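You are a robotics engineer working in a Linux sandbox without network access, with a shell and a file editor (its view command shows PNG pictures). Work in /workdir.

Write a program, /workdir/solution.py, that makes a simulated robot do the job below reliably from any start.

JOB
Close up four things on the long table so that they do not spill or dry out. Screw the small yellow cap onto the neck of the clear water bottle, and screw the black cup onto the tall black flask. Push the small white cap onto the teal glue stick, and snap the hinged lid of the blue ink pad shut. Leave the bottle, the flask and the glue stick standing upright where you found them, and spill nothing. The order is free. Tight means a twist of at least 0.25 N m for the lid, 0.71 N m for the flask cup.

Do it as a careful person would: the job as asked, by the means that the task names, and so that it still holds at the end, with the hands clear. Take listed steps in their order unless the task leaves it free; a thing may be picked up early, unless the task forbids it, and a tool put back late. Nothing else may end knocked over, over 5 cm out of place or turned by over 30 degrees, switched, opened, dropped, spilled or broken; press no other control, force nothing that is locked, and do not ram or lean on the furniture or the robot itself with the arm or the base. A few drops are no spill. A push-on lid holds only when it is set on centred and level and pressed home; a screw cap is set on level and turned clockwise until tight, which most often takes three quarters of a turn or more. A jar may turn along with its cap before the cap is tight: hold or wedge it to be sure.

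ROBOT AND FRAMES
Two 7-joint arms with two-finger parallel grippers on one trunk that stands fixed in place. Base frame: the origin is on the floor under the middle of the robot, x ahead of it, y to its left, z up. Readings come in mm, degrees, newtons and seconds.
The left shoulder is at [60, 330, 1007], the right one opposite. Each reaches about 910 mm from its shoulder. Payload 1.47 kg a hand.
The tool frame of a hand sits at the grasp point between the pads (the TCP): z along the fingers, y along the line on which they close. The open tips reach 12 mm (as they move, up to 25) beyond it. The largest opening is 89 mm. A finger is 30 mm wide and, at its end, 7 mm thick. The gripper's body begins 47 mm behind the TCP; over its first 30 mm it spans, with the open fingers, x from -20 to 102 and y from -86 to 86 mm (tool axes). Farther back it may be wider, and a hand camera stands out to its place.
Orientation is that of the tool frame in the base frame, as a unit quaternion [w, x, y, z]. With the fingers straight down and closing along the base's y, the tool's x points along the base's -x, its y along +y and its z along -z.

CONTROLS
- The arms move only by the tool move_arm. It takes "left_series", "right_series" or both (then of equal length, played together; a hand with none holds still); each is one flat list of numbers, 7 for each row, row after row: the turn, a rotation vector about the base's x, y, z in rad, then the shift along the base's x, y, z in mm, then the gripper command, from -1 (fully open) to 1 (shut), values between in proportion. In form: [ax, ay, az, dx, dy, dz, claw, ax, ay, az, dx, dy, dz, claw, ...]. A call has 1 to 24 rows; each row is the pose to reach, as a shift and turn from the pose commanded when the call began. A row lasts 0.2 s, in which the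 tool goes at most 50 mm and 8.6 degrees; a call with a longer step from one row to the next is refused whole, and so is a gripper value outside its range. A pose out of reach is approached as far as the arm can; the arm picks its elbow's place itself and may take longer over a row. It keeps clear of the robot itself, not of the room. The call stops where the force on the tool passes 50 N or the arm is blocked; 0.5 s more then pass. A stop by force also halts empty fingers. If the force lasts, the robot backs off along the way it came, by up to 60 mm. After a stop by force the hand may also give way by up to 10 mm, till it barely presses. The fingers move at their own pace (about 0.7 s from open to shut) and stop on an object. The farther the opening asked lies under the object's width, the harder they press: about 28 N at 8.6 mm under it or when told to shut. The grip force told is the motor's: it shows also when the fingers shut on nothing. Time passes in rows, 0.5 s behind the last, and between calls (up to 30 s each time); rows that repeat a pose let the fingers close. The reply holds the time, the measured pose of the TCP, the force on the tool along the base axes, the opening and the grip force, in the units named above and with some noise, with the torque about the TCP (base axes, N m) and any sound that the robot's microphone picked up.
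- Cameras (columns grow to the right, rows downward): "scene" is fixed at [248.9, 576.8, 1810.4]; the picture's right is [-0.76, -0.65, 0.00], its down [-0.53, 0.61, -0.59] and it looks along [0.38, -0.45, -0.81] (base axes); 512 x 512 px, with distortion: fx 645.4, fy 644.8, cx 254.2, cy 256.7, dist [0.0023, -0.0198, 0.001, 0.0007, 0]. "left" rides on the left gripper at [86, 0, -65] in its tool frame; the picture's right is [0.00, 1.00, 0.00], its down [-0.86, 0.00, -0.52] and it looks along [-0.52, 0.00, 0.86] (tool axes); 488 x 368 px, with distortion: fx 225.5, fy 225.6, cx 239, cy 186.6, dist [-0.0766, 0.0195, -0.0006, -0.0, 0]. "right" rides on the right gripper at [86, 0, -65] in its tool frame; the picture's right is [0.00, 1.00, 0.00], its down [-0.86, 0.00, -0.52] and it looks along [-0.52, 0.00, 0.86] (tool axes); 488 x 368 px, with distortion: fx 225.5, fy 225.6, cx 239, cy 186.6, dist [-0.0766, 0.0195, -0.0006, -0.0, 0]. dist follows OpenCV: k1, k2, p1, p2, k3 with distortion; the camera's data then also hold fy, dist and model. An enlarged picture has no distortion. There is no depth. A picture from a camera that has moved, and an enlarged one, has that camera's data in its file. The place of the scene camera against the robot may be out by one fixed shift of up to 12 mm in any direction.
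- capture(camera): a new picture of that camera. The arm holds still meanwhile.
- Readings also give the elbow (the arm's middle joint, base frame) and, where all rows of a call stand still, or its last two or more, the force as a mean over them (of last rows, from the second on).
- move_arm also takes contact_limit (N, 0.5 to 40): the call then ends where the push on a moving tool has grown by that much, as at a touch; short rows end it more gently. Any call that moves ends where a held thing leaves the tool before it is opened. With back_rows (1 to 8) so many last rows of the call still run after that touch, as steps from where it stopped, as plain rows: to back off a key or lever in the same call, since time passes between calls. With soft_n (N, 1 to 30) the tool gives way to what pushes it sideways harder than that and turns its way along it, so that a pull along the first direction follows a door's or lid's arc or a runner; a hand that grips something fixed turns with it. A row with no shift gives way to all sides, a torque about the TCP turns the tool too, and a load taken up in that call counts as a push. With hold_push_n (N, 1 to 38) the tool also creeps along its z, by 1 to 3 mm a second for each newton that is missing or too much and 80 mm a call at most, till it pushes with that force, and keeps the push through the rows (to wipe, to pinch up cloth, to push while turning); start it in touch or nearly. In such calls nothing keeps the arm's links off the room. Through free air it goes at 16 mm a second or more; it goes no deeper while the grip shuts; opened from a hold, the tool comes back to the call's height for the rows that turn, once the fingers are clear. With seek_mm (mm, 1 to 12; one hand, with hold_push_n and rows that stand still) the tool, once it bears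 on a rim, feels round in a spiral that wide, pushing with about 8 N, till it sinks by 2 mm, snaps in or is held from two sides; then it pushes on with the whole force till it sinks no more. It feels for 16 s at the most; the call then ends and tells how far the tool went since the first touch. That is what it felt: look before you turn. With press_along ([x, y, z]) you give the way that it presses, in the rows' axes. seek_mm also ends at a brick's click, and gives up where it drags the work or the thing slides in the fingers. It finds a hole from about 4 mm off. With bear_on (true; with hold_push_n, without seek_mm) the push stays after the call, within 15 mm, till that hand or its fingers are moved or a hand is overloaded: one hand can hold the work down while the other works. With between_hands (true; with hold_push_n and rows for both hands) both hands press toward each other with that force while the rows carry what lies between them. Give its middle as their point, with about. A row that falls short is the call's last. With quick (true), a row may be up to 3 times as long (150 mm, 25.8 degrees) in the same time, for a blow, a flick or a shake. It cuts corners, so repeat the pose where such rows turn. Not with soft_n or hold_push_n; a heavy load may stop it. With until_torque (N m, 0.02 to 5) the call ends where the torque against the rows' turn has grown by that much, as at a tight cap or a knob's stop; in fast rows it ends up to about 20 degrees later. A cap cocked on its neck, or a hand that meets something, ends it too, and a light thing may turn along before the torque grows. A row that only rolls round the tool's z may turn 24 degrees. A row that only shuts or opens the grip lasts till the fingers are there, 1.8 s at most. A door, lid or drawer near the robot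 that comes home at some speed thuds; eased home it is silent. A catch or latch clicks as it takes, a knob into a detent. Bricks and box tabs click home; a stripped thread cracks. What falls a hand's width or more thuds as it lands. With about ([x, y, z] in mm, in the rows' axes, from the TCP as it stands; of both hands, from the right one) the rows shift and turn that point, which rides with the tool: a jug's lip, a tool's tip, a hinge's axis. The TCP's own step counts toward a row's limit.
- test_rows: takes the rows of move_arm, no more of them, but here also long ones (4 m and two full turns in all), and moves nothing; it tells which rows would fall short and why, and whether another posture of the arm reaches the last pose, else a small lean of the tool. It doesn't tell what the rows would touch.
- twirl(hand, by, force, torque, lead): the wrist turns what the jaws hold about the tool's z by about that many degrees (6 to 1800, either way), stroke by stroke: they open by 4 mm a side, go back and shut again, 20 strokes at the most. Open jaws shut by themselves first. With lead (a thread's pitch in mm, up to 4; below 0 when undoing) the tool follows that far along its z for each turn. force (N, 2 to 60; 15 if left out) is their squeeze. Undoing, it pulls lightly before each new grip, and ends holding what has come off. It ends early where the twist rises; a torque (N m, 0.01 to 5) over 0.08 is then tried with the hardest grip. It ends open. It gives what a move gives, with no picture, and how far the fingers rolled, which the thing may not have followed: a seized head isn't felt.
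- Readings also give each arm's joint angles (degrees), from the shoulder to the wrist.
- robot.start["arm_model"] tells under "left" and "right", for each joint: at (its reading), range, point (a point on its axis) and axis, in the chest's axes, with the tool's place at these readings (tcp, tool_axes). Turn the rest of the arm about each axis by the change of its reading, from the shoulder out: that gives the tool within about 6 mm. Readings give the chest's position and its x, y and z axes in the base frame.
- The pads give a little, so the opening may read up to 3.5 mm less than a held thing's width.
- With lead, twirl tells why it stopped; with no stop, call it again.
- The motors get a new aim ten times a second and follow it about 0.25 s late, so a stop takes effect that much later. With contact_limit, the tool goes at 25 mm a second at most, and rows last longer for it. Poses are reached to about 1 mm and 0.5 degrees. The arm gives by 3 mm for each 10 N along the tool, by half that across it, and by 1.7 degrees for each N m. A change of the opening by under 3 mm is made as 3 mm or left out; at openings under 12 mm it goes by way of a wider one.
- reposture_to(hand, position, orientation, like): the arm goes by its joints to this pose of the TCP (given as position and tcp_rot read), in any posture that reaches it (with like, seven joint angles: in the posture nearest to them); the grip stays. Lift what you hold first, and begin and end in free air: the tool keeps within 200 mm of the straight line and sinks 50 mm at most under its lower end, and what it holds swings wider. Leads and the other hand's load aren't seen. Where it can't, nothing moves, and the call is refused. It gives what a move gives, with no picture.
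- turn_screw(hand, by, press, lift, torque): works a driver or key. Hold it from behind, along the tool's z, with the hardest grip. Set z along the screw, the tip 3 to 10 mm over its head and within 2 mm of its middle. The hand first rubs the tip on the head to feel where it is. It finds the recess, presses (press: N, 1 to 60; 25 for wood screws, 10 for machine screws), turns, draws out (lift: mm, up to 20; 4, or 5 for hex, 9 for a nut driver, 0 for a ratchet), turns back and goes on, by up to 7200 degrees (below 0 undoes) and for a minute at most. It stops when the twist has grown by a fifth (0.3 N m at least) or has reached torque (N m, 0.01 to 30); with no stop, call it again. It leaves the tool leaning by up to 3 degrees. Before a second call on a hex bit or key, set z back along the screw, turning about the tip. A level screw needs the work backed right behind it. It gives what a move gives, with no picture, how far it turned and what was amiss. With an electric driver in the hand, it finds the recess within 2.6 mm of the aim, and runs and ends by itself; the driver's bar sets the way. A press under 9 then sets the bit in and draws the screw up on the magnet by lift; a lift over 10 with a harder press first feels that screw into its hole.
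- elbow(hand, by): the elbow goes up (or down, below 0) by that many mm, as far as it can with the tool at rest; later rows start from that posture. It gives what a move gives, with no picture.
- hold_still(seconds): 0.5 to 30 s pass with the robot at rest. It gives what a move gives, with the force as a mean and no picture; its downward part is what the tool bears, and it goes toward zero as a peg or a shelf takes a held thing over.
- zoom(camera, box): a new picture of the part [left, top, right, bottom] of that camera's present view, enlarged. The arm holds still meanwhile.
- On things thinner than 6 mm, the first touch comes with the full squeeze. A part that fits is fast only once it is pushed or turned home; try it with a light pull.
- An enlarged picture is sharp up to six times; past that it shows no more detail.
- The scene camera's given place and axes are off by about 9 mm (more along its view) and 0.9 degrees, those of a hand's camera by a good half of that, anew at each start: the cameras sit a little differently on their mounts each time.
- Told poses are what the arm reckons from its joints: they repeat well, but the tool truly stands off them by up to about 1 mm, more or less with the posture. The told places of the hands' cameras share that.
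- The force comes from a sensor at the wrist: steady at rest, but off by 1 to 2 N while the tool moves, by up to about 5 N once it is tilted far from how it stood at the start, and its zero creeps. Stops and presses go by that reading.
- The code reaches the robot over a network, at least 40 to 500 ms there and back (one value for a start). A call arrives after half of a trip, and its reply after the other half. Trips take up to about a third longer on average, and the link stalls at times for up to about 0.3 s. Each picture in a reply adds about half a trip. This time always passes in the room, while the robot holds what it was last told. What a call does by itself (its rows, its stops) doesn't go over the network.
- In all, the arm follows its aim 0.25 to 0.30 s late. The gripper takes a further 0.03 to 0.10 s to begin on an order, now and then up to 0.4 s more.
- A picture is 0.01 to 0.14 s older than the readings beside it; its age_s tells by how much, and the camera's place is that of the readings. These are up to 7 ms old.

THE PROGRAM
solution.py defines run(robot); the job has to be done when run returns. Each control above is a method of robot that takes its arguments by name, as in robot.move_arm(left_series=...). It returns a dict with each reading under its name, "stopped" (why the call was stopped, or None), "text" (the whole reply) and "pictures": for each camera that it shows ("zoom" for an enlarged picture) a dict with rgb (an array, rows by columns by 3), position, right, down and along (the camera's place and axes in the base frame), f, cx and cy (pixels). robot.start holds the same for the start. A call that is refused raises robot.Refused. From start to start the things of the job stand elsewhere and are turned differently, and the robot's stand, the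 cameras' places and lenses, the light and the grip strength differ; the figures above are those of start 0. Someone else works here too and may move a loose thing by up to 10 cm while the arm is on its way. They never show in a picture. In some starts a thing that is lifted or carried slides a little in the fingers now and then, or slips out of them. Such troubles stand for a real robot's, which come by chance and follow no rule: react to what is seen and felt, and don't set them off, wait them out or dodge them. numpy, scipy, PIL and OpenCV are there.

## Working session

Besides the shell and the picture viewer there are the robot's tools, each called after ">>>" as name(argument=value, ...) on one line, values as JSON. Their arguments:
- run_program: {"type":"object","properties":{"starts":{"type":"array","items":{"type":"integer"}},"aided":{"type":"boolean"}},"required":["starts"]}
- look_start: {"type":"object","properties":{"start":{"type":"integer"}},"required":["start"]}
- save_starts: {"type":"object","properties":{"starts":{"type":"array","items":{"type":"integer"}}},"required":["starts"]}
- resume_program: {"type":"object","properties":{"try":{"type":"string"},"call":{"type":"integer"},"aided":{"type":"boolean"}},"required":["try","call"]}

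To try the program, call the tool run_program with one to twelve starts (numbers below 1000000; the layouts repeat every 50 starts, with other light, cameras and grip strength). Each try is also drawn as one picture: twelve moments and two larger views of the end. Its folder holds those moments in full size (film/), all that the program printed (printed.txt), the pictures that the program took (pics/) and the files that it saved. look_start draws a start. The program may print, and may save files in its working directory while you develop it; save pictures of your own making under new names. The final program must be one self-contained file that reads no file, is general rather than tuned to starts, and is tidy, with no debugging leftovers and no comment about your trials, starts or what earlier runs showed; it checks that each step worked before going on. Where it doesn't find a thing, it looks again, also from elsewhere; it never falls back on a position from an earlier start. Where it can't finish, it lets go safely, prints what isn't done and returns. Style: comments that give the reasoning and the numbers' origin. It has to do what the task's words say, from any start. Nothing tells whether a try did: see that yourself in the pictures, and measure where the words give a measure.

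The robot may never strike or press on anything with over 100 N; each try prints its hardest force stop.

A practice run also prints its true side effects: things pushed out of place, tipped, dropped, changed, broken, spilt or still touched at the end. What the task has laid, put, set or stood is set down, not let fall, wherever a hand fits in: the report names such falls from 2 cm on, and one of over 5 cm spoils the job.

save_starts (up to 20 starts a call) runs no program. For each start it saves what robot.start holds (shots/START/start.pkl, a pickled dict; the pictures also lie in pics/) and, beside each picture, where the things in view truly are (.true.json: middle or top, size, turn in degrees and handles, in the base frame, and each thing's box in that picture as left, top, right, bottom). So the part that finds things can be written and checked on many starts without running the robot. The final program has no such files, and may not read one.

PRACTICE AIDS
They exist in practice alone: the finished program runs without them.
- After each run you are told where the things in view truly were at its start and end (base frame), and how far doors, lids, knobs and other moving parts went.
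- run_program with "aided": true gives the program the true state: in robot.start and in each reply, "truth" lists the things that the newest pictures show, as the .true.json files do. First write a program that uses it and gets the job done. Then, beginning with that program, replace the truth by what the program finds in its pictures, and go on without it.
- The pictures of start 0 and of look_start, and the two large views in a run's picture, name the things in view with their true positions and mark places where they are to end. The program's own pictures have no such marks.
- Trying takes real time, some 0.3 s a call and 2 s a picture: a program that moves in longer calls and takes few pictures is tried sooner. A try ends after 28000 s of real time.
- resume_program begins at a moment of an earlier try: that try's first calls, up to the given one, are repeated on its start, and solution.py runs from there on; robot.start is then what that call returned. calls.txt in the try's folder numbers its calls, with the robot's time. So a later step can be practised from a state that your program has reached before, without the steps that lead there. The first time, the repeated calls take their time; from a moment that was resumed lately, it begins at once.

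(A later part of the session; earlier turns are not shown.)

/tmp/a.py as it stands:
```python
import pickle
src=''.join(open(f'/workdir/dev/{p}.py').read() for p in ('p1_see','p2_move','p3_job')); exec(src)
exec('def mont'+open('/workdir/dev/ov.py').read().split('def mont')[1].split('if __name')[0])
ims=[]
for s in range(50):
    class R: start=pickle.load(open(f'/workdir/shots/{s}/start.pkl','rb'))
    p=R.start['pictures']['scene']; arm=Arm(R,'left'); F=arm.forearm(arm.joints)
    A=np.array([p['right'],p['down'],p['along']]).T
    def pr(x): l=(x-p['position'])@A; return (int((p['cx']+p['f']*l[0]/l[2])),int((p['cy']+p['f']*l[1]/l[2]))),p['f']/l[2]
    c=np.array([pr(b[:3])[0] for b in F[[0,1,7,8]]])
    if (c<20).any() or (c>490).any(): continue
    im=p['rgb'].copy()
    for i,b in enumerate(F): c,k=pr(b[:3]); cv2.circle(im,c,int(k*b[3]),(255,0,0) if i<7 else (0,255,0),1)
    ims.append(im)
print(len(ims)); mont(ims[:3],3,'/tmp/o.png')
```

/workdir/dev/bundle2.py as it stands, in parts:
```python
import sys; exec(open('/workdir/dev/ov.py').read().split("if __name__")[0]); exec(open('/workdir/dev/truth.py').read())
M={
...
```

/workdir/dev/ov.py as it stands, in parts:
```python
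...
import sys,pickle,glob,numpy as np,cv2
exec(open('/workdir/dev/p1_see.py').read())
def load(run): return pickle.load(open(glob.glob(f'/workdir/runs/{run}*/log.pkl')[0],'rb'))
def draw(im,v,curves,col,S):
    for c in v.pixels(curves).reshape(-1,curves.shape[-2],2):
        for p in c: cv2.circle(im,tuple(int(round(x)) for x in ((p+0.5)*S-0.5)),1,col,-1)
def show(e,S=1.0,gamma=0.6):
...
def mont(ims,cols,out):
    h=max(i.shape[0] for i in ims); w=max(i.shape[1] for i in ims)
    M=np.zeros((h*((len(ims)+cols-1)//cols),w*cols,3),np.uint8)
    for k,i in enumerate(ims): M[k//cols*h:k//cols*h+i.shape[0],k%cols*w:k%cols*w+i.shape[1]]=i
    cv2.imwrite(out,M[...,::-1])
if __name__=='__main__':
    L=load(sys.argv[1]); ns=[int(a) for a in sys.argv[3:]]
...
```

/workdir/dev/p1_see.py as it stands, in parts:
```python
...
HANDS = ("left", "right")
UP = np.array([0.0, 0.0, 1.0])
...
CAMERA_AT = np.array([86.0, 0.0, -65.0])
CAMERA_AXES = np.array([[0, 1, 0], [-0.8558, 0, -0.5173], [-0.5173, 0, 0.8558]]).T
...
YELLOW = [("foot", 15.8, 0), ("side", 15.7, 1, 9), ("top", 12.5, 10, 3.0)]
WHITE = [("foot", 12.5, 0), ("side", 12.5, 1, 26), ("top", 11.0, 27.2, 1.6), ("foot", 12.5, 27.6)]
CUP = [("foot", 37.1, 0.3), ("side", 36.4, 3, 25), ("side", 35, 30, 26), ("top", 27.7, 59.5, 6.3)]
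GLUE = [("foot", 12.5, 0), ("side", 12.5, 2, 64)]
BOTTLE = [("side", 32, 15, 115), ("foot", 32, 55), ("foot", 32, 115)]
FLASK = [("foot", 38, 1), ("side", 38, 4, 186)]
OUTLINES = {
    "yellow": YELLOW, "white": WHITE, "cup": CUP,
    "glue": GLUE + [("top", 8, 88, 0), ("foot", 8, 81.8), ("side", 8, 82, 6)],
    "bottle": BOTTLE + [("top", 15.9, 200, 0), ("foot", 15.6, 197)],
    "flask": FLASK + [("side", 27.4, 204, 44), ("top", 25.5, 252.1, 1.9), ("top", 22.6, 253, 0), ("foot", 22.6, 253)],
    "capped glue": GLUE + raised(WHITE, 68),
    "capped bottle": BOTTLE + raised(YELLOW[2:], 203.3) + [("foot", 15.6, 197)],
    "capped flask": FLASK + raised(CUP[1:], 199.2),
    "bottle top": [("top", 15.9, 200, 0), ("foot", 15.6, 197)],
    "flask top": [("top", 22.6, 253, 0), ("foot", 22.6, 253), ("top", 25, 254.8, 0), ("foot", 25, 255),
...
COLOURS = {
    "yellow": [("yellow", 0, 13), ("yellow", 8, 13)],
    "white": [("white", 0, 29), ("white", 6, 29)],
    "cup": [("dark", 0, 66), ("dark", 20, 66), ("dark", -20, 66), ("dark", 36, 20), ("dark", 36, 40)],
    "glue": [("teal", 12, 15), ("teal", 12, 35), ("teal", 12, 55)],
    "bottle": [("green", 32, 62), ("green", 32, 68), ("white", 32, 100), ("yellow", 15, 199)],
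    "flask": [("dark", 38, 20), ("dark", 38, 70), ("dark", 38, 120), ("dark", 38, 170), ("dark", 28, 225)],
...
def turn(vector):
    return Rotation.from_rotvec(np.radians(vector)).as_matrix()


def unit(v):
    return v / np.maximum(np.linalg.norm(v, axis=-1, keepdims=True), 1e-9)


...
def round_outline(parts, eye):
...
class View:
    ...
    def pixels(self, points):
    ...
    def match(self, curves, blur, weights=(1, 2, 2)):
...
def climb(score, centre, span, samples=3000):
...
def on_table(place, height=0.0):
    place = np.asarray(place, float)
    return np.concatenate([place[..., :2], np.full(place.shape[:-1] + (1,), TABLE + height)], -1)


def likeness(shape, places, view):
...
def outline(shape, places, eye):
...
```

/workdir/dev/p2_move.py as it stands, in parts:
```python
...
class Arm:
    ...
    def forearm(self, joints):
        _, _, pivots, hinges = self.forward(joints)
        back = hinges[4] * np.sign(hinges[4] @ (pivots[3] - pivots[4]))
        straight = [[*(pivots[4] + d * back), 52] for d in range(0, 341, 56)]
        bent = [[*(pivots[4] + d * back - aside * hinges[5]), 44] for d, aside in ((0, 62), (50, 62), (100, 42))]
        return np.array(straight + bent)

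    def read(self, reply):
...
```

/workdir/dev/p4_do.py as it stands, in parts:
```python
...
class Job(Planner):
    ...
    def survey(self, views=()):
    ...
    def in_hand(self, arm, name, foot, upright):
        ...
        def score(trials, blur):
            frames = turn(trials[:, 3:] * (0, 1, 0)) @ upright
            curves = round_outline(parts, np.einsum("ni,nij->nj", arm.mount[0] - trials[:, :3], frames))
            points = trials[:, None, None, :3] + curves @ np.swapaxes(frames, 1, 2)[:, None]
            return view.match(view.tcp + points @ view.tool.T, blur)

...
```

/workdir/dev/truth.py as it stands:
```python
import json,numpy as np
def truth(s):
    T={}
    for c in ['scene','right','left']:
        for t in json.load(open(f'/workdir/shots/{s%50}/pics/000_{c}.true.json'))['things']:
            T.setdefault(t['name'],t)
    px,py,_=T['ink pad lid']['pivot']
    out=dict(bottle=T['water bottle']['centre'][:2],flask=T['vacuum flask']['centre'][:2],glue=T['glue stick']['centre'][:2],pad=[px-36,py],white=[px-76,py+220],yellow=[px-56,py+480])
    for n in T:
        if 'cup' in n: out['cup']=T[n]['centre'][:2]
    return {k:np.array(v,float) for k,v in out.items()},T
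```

View /tmp/o.png

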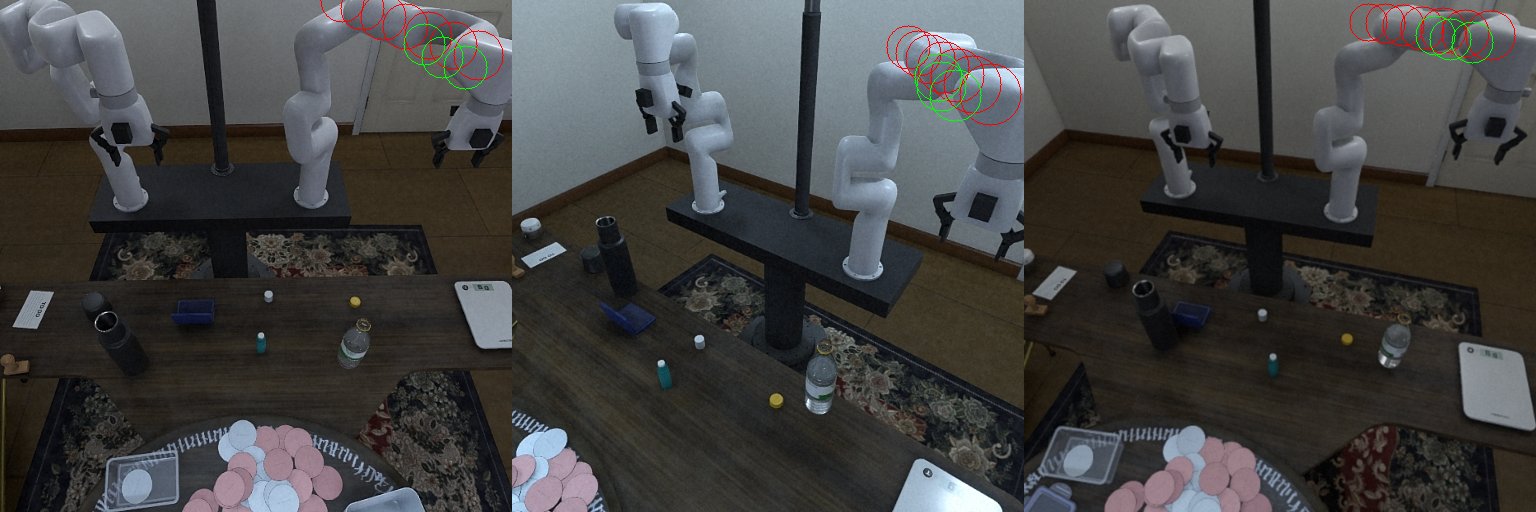

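```bash
cd /workdir; sed -i 's/d \* back - aside \* hinges\[5\]/d * back + self.side * aside * hinges[5]/' dev/p2_move.py; python - <<'EOF'
s=open('/tmp/a.py').read()
s=s.replace("im=p['rgb'].copy()","im=cv2.resize(((p['rgb']/255.)**0.6*255).astype(np.uint8),None,fx=2,fy=2)").replace("cv2.circle(im,c,int(k*b[3]),(255,0,0) if i<7 else (0,255,0),1)","i>6 and cv2.circle(im,(2*c[0],2*c[1]),int(2*k*b[3]),(0,255,0),1)").replace("ims.append(im)","x=max(0,min(524,2*c[0]-250)); y=max(0,2*c[1]-200); ims.append(im[y:y+400,x:x+500])").replace("ims[:3]","ims[:6]")
open('/tmp/a.py','w').write(s)
EOF
python /tmp/a.py
```

```text
6
```

View /tmp/o.png

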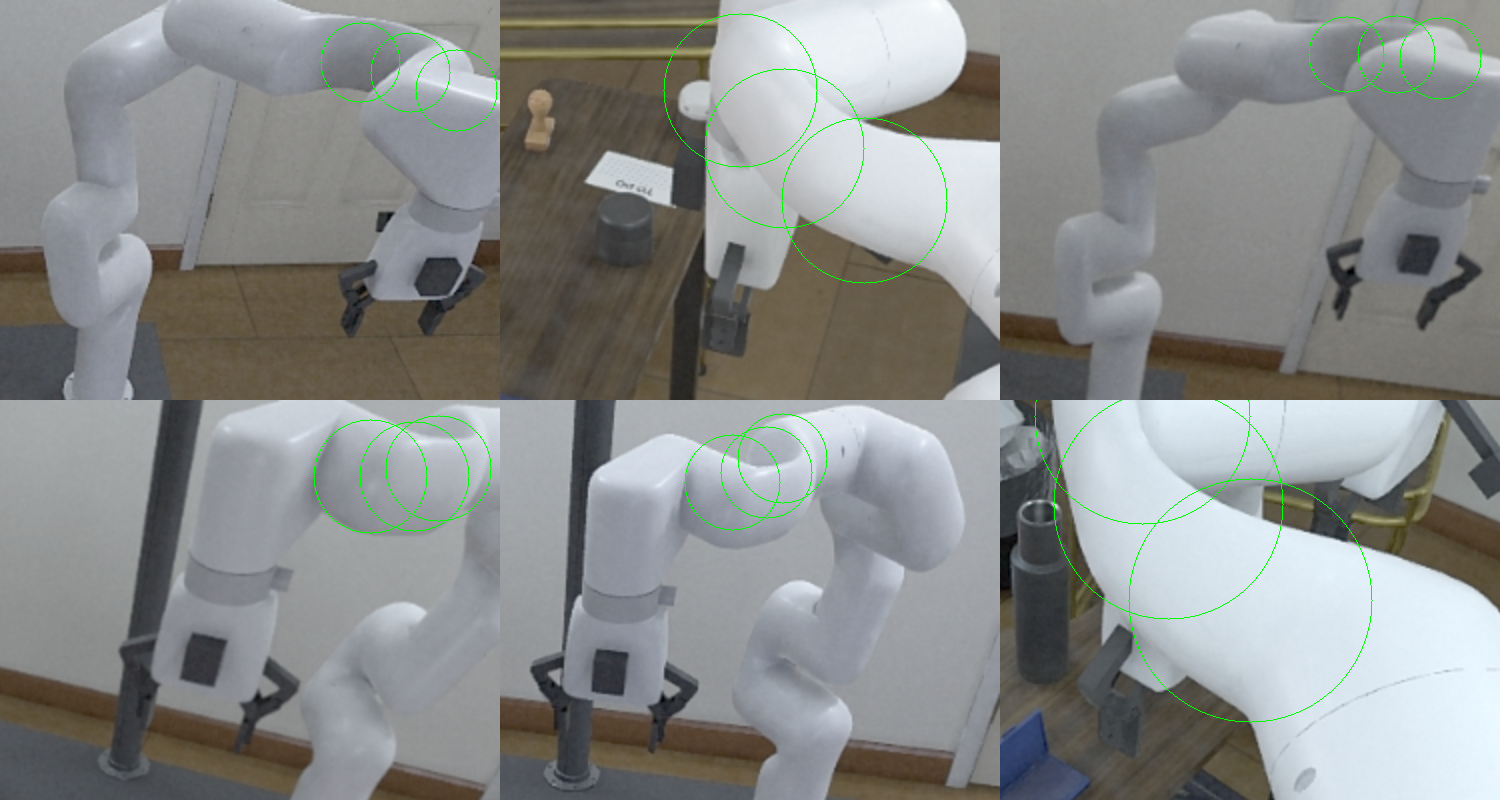

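```bash
cd /workdir; python - <<'EOF'
p='dev/p1_see.py'; s=open(p).read()
s=s.replace('''("top", 11.0, 27.2, 1.6), ("foot", 12.5, 27.6)]''','''("top", 11.0, 27.2, 1.6), ("foot", 12.5, 27.6), ("foot", 11.4, 28.8)]''')
s=s.replace('''BOTTLE = [("side", 32, 15, 115), ("foot", 32, 55), ("foot", 32, 115)]
FLASK = [("foot", 38, 1), ("side", 38, 4, 186)]''','''BOTTLE = [("side", 31, 15, 40), ("side", 32.2, 63, 50), ("foot", 32, 63.3), ("foot", 32, 113)]
FLASK = [("side", 37.5, 4, 184), ("foot", 38, 189.5)]''')
s=s.replace('''    "flask": FLASK + [("side"''','''    "flask": FLASK + [("foot", 38, 1), ("side"''').replace('''"capped flask": FLASK + raised''','''"capped flask": FLASK + [("foot", 38, 1)] + raised''')
s=s.replace('''    "bottle top": [''','''    "bottle side": BOTTLE + [("foot", 15.9, 197.7), ("foot", 15.9, 201.4)],
    "flask side": FLASK,
    "bottle top": [''')
s=s.replace('("green", 32, 62), ("green", 32, 68)','("green", 32, 65), ("green", 32, 69)')
open(p,'w').write(s)
EOF
cat > /tmp/a.py <<'EOF'
exec(open('/workdir/dev/ov.py').read().split("if __name__")[0])
for r in ('020_start4','020_start12','020_start24'):
    L=load(r); first=None
    for e in L:
        t=e['tag']; v=View(e['pic'],e['mount'])
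        if t and t[0]=='locate' and t[2] in('bottle','flask'):
            tp=np.r_[e['true'][t[1]]['centre'][:2],0.]
            b,q=climb(lambda tr,bl:v.match(outline(t[2]+' side',tr,v.eye),bl),t[3],[14,14,0]); print(r,e['n'],t[2],(b-tp).round(1)[:2],round(q,2))
        if t and t[0]=='held':
            _,name,foot,upright=t
            def score(trials, blur):
                frames = turn(trials[:, 3:] * (0, 1, 0)) @ upright
                curves = round_outline(OUTLINES[name], np.einsum("ni,nij->nj", v.mount[0] - trials[:, :3], frames))
                points = trials[:, None, None, :3] + curves @ np.swapaxes(frames, 1, 2)[:, None]
                return v.match(v.tcp + points @ v.tool.T, blur)
            b,q=climb(score,np.r_[foot,0],[7,.5,7,15],9000); print(r,e['n'],name,(b-np.r_[foot,0]).round(1),round(q,2))
L=load('020_start4'); ims=[]
for e in L:
    if e['n'] in (36,37,185,186,282,283):
        v=View(e['pic'],e['mount']); im=show(e,1.3); tp=np.r_[e['true']['flask']['centre'][:2],0.][None]; sh='capped flask' if e['n']>280 else 'flask'
        draw(im,v,outline(sh,tp,v.eye),(0,255,0),1.3); ims.append(im); print(e['n'],v.match(outline(sh,tp,v.eye),1.2),likeness(sh,tp,v))
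mont(ims,3,'/tmp/o.png')
EOF
python /tmp/a.py
```

```text
020_start4 46 white [-0.2 -0.   0.2  0.4] 0.51
020_start4 54 white [-0.3 -0.   0.3  0.3] 0.45
020_start4 95 bottle [ 1.8 -0.2] 0.5
020_start4 108 yellow [-0.4 -0.   0.1 -0.9] 0.75
020_start4 117 yellow [-0.5  0.   0.2 -1.2] 0.71
020_start4 191 flask [10.2 -9.3] 0.54
020_start4 212 flask [ 0.5 -1.1] 0.61
020_start4 226 cup [-0.4  0.1 -0.5 -0.1] 0.45
020_start4 234 cup [-0.5  0.2 -0.6 -0.1] 0.53
020_start12 17 white [-1.6  0.1  3.3  2.3] 0.45
020_start12 25 white [ 0.3  0.3 -0.  -0. ] 0.41
020_start12 66 bottle [-0.3  0. ] 0.53
020_start12 79 yellow [-0.9  0.3  0.3 -1.6] 0.72
020_start12 89 yellow [-1.4  0.3  0.8 -2.5] 0.7
020_start12 167 flask [ 8.4 -6.5] 0.55
020_start12 180 cup [ 0.6 -0.  -1.   0.5] 0.54
020_start12 188 cup [ 0.4 -0.2 -0.9  0.1] 0.51
020_start24 72 white [ 0.  -0.   0.4  0.4] 0.56
020_start24 80 white [ 0.  -0.   0.5  0.4] 0.5
020_start24 102 bottle [-0.4  0.2] 0.59
020_start24 116 yellow [-0.5 -0.1  0.1 -1.1] 0.74
020_start24 124 yellow [-0.7 -0.1  0.3 -1.5] 0.71
020_start24 173 flask [-0.9  0.8] 0.64
020_start24 185 cup [0.5 0.  0.2 0.7] 0.52
020_start24 193 cup [0.  0.1 0.5 0.1] 0.55
36 [0.10049187] [0.33108324]
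37 [0.29445013] [0.6392932]
185 [0.16727807] [0.5964759]
186 [0.39193952] [0.14069493]
282 [0.19584638] [0.6]
283 [0.39884523] [0.10272378]
```

View /tmp/o.png

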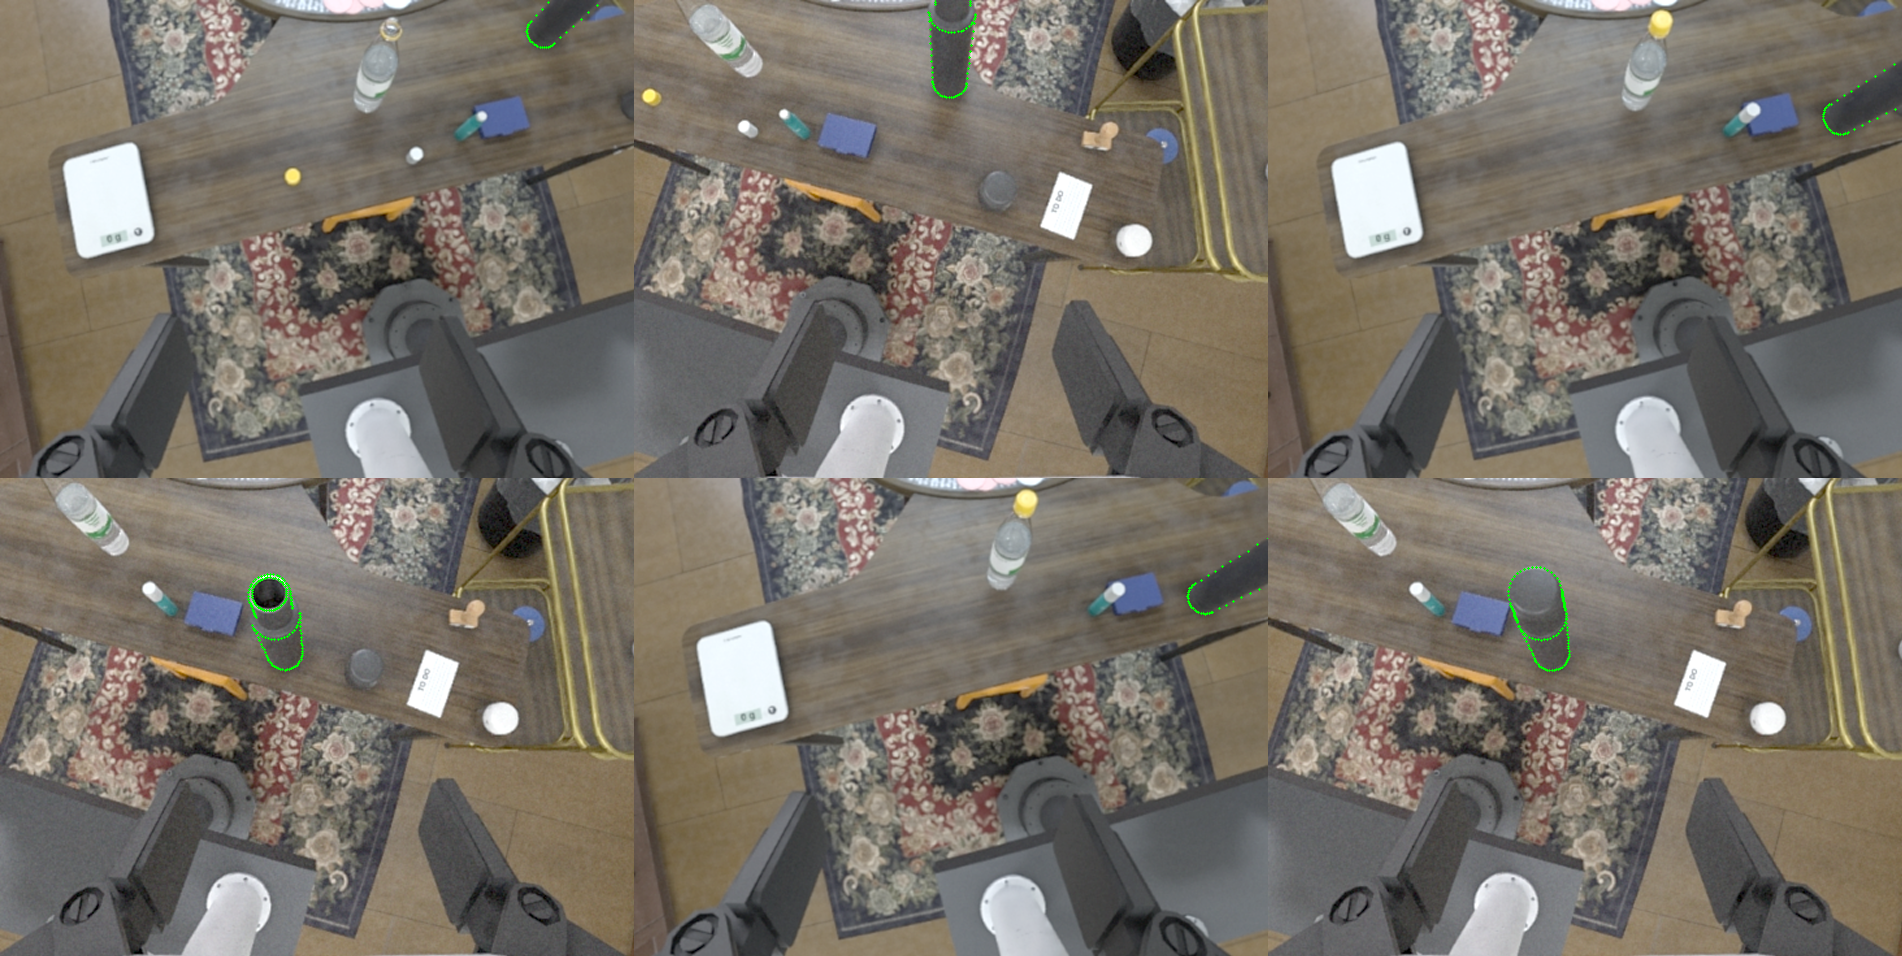

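```bash
cd /workdir; cat > /tmp/a.py <<'EOF'
exec(open('/workdir/dev/ov.py').read().split("if __name__")[0]); exec(open('/workdir/dev/truth.py').read())
mounts=pickle.load(open('/workdir/dev/mounts.pkl','rb'))
S={'flask':[],'cup':[],'table':[]}
def add(v,T):
    rgb=cv2.GaussianBlur(v.picture['rgb'].astype(np.float32),(0,0),.7); r,g,b=np.moveaxis(rgb/(rgb.sum(2,keepdims=True)+15),2,0); F=np.dstack([rgb.mean(2)/np.median(rgb),b-r,b-g])
    for n in ('flask','cup','table'):
        if n=='table': P=on_table(np.array([T['pad']+(0,-130),T['pad']+(20,330),T['pad']+(90,-420)]))
        elif n not in T: continue
        else:
            f=on_table(T[n]); tw=unit((v.eye-f)*(1,1,0)); P=np.array([f+rr*tw+h*UP for _,rr,h in COLOURS[n]])
        px=v.pixels(P); ok=(px>2).all(1)&(px<(485,235)).all(1)
        if ok.any(): S[n]+=list(v.read(F,px[ok][None])[0])
for s in range(50):
    st=pickle.load(open(f'/workdir/shots/{s}/start.pkl','rb'))
    for h in HANDS: add(View(st['pictures'][h],mounts[s,h] if (s,h) in mounts else (CAMERA_AT,CAMERA_AXES)),truth(s)[0])
for n in S: print(n,len(S[n]),np.percentile(S[n],[3,10,50,90,97],axis=0).T.round(2).tolist()); S[n]=[]
for r in ('020_start4','020_start12','020_start24'):
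    for e in load(r)[2:6]:
        if not e['tag']: add(View(e['pic'],e['mount']),truth(int(r.split('start')[1]))[0])
for r in ('018_start24','018_start26'):
    for p,m in pickle.load(open(f'/workdir/runs/{r}/survey.pkl','rb'))[4:]: add(View(p,m),truth(int(r[-2:]))[0])
for n in S: print(n,len(S[n]),np.percentile(S[n],[3,10,50,90,97],axis=0).T.round(2).tolist())
print(list(mounts)[:3])
EOF
python /tmp/a.py; cat dev/t_srch.py dev/t_plan.py
```

```text
flask 151 [[0.32, 0.35, 0.43, 0.53, 0.81], [-0.03, -0.01, 0.03, 0.06, 0.33], [-0.02, -0.01, 0.02, 0.04, 0.25]]
import sys,pickle,time; sys.path.insert(0,'dev')
from p1_see import *
from truth import truth
M=pickle.load(open('dev/mounts.pkl','rb'))
for name in sys.argv[1:]:
    out=[];t0=time.time()
    for s in range(50):
        st=pickle.load(open(f'shots/{s}/start.pkl','rb')); T,raw=truth(s)
        V=[View(st['pictures'][h],M[s,h]) for h in HANDS]
        g,e=search(name,V); sc=e.sum(0)
        if name=='cup':
            sc=sc*(np.linalg.norm(g-T['flask'],axis=1)>60); i=sc.argmax(); d=np.linalg.norm(g-g[i],axis=1); out.append(f'{s}:{(g[i]-T["pad"]).astype(int).tolist()} {sc[i]:.2f}/{sc[d>30].max():.2f}'); continue
        d=np.linalg.norm(g-T[name],axis=1); a=sc[d<15].max() if (d<15).any() else 0; b=sc[d>30].max()
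        out.append((a,b,s,d[sc.argmax()]))
    if name=='cup': print(' '.join(out)); continue
    o=np.array(out); print(name,'true',np.percentile(o[:,0],[0,10,50]).round(2),'false',np.percentile(o[:,1],[50,90,100]).round(2),'err',np.median(o[:,3]).round(1),'bad',[(int(s),round(a,2),round(b,2)) for a,b,s,_ in o.tolist() if a<1.2*b],round(time.time()-t0))
import sys,pickle,time,types; sys.path.insert(0,'dev')
exec(open('dev/p1_see.py').read()+open('dev/p2_move.py').read()+open('dev/p3_job.py').read())
from truth import truth
CUP={0:[-40,-338],1:[0,-290],3:[-84,-288],4:[-40,-342],5:[-96,-286],6:[-40,-352],7:[-48,-358],8:[-34,-248],9:[-40,-258],10:[-48,-344],11:[-40,-232],12:[-46,-346],14:[-76,-292],15:[-46,-356],17:[-70,-290],18:[-66,-286],19:[0,-294],20:[-82,-290],21:[-14,-294],22:[-16,-294],23:[-46,-258],25:[-46,-356],26:[-42,-332],27:[-40,-232],28:[-34,-322],29:[-40,-346],30:[-40,-360],31:[-4,-290],32:[-46,-338],33:[-40,-242],34:[-40,-362],35:[-36,-334],36:[-84,-292],37:[-46,-234],38:[-36,-362],39:[-78,-284],40:[-88,-288],41:[-42,-248],42:[-44,-242],43:[-34,-364],44:[-42,-260],45:[-42,-266],46:[-44,-338],47:[-42,-250],48:[-42,-266],49:[-40,-376]}
def world(s):
    st=pickle.load(open(f'shots/{s}/start.pkl','rb')); T,_=truth(s); T['cup']=T['pad']+CUP.get(s,[-40,-300])
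    rb=types.SimpleNamespace(start=st); P=Planner([Arm(rb,h) for h in HANDS]); P.place={k:np.r_[v,0] for k,v in T.items()}; P.ground=list(P.place.values())
    return P
d=lambda p,i=2: f"{p.arm.hand[0]}{p.chain[i][3]:.0f}/{p.chain[i][4]:.0f}/{p.chain[i][5]:.0f}:{p.cost:.0f}" if p else 'NONE'
if __name__=='__main__':
  for s in eval(sys.argv[1]):
    P=world(s); t0=time.time(); o=[f'{s}']
    p=P.snap(); o.append('ink '+d(p))
    if p: P.shut.add('pad')
    p=P.push_on(); o.append('glue '+(d(p[0])+' '+d(p[1]) if p else 'NONE'))
    if p: P.shut.add('glue'); del P.place['white']
    for v in('bottle','flask'):
        home=P.place[v]; p=P.screw_on(v,home)
        if p: o.append(f'| {v} inplace '+' '.join(d(x) for x in p))
        else:
            c=P.bring_near(v); o.append(f'| {v} carry '+d(c))
            if not c: continue
            P.place[v]=np.r_[c.chain[-3][:2],0]; o.append(f'{P.place[v][:2].astype(int)} lift{c.chain[3][2]-c.chain[2][2]:.0f} n{len(c.chain)-6}'); 
        P.shut.add(v); del P.place[CAPS[v].name]
        if not p: o.append('back '+d(P.carry(v,home))); P.place[v]=home
    print(' '.join(o),f'{time.time()-t0:.0f}s',flush=True)Traceback (most recent call last):
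  File "/tmp/a.py", line 16, in <module>
    for n in S: print(n,len(S[n]),np.percentile(S[n],[3,10,50,90,97],axis=0).T.round(2).tolist()); S[n]=[]
                                  ~~~~~~~~~~~~~^^^^^^^^^^^^^^^^^^^^^^^^^^^^^
    return _quantile_unchecked(
        a, q, axis, out, overwrite_input, method, keepdims, weights)
    return _ureduce(a,
                    func=_quantile_ureduce_func,
    ...<5 lines>...
                    overwrite_input=overwrite_input,
                    method=method)
    r = func(a, **kwargs)
    result = _quantile(arr,
                       quantiles=q,
    ...<2 lines>...
                       out=out,
                       weights=wgt)
    slices_having_nans = np.isnan(arr[-1, ...])
                                  ~~~^^^^^^^^^
IndexError: index -1 is out of bounds for axis 0 with size 0
```

```bash
cd /workdir; cat >> dev/truth.py <<'EOF'
CUPS={0:[-40,-338],1:[0,-290],3:[-84,-288],4:[-40,-339],5:[-96,-286],6:[-40,-352],7:[-48,-358],8:[-34,-248],9:[-40,-258],10:[-48,-344],11:[-40,-232],12:[-41,-353],14:[-76,-292],15:[-46,-356],17:[-70,-290],18:[-66,-286],19:[0,-294],20:[-82,-290],21:[-14,-294],22:[-16,-294],23:[-46,-258],24:[-40,-344],25:[-46,-356],26:[-41,-335],27:[-40,-232],28:[-34,-322],29:[-40,-346],30:[-40,-360],31:[-4,-290],32:[-46,-338],33:[-40,-242],34:[-40,-362],35:[-36,-334],36:[-84,-292],37:[-46,-234],38:[-36,-362],39:[-78,-284],40:[-88,-288],41:[-42,-248],42:[-44,-242],43:[-34,-364],44:[-42,-260],45:[-42,-266],46:[-44,-338],47:[-42,-250],48:[-42,-266],49:[-40,-376]}
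_truth=truth
def truth(s):
    T,raw=_truth(s); T.setdefault('cup',T['pad']+CUPS.get(s%50,[-40,-300])); return T,raw
EOF
python /tmp/a.py
```

```text
flask 151 [[0.32, 0.35, 0.43, 0.53, 0.81], [-0.03, -0.01, 0.03, 0.06, 0.33], [-0.02, -0.01, 0.02, 0.04, 0.25]]
cup 385 [[0.46, 0.51, 0.82, 0.94, 0.98], [-0.03, -0.01, 0.03, 0.05, 0.07], [-0.01, -0.01, 0.01, 0.03, 0.03]]
table 243 [[0.5, 0.61, 0.89, 1.08, 1.19], [-0.13, -0.11, -0.06, 0.03, 0.05], [-0.07, -0.06, -0.03, 0.02, 0.03]]
flask 73 [[0.33, 0.35, 0.46, 0.61, 0.75], [-0.07, -0.05, 0.01, 0.04, 0.05], [-0.03, -0.02, 0.01, 0.03, 0.04]]
cup 37 [[0.37, 0.47, 0.88, 1.07, 1.24], [-0.01, -0.01, 0.03, 0.05, 0.05], [-0.01, 0.0, 0.01, 0.02, 0.03]]
table 45 [[0.58, 0.6, 0.83, 0.94, 0.97], [-0.13, -0.12, -0.08, -0.04, -0.02], [-0.07, -0.06, -0.04, -0.02, -0.01]]
[(0, 'left'), (0, 'right'), (1, 'left')]
```

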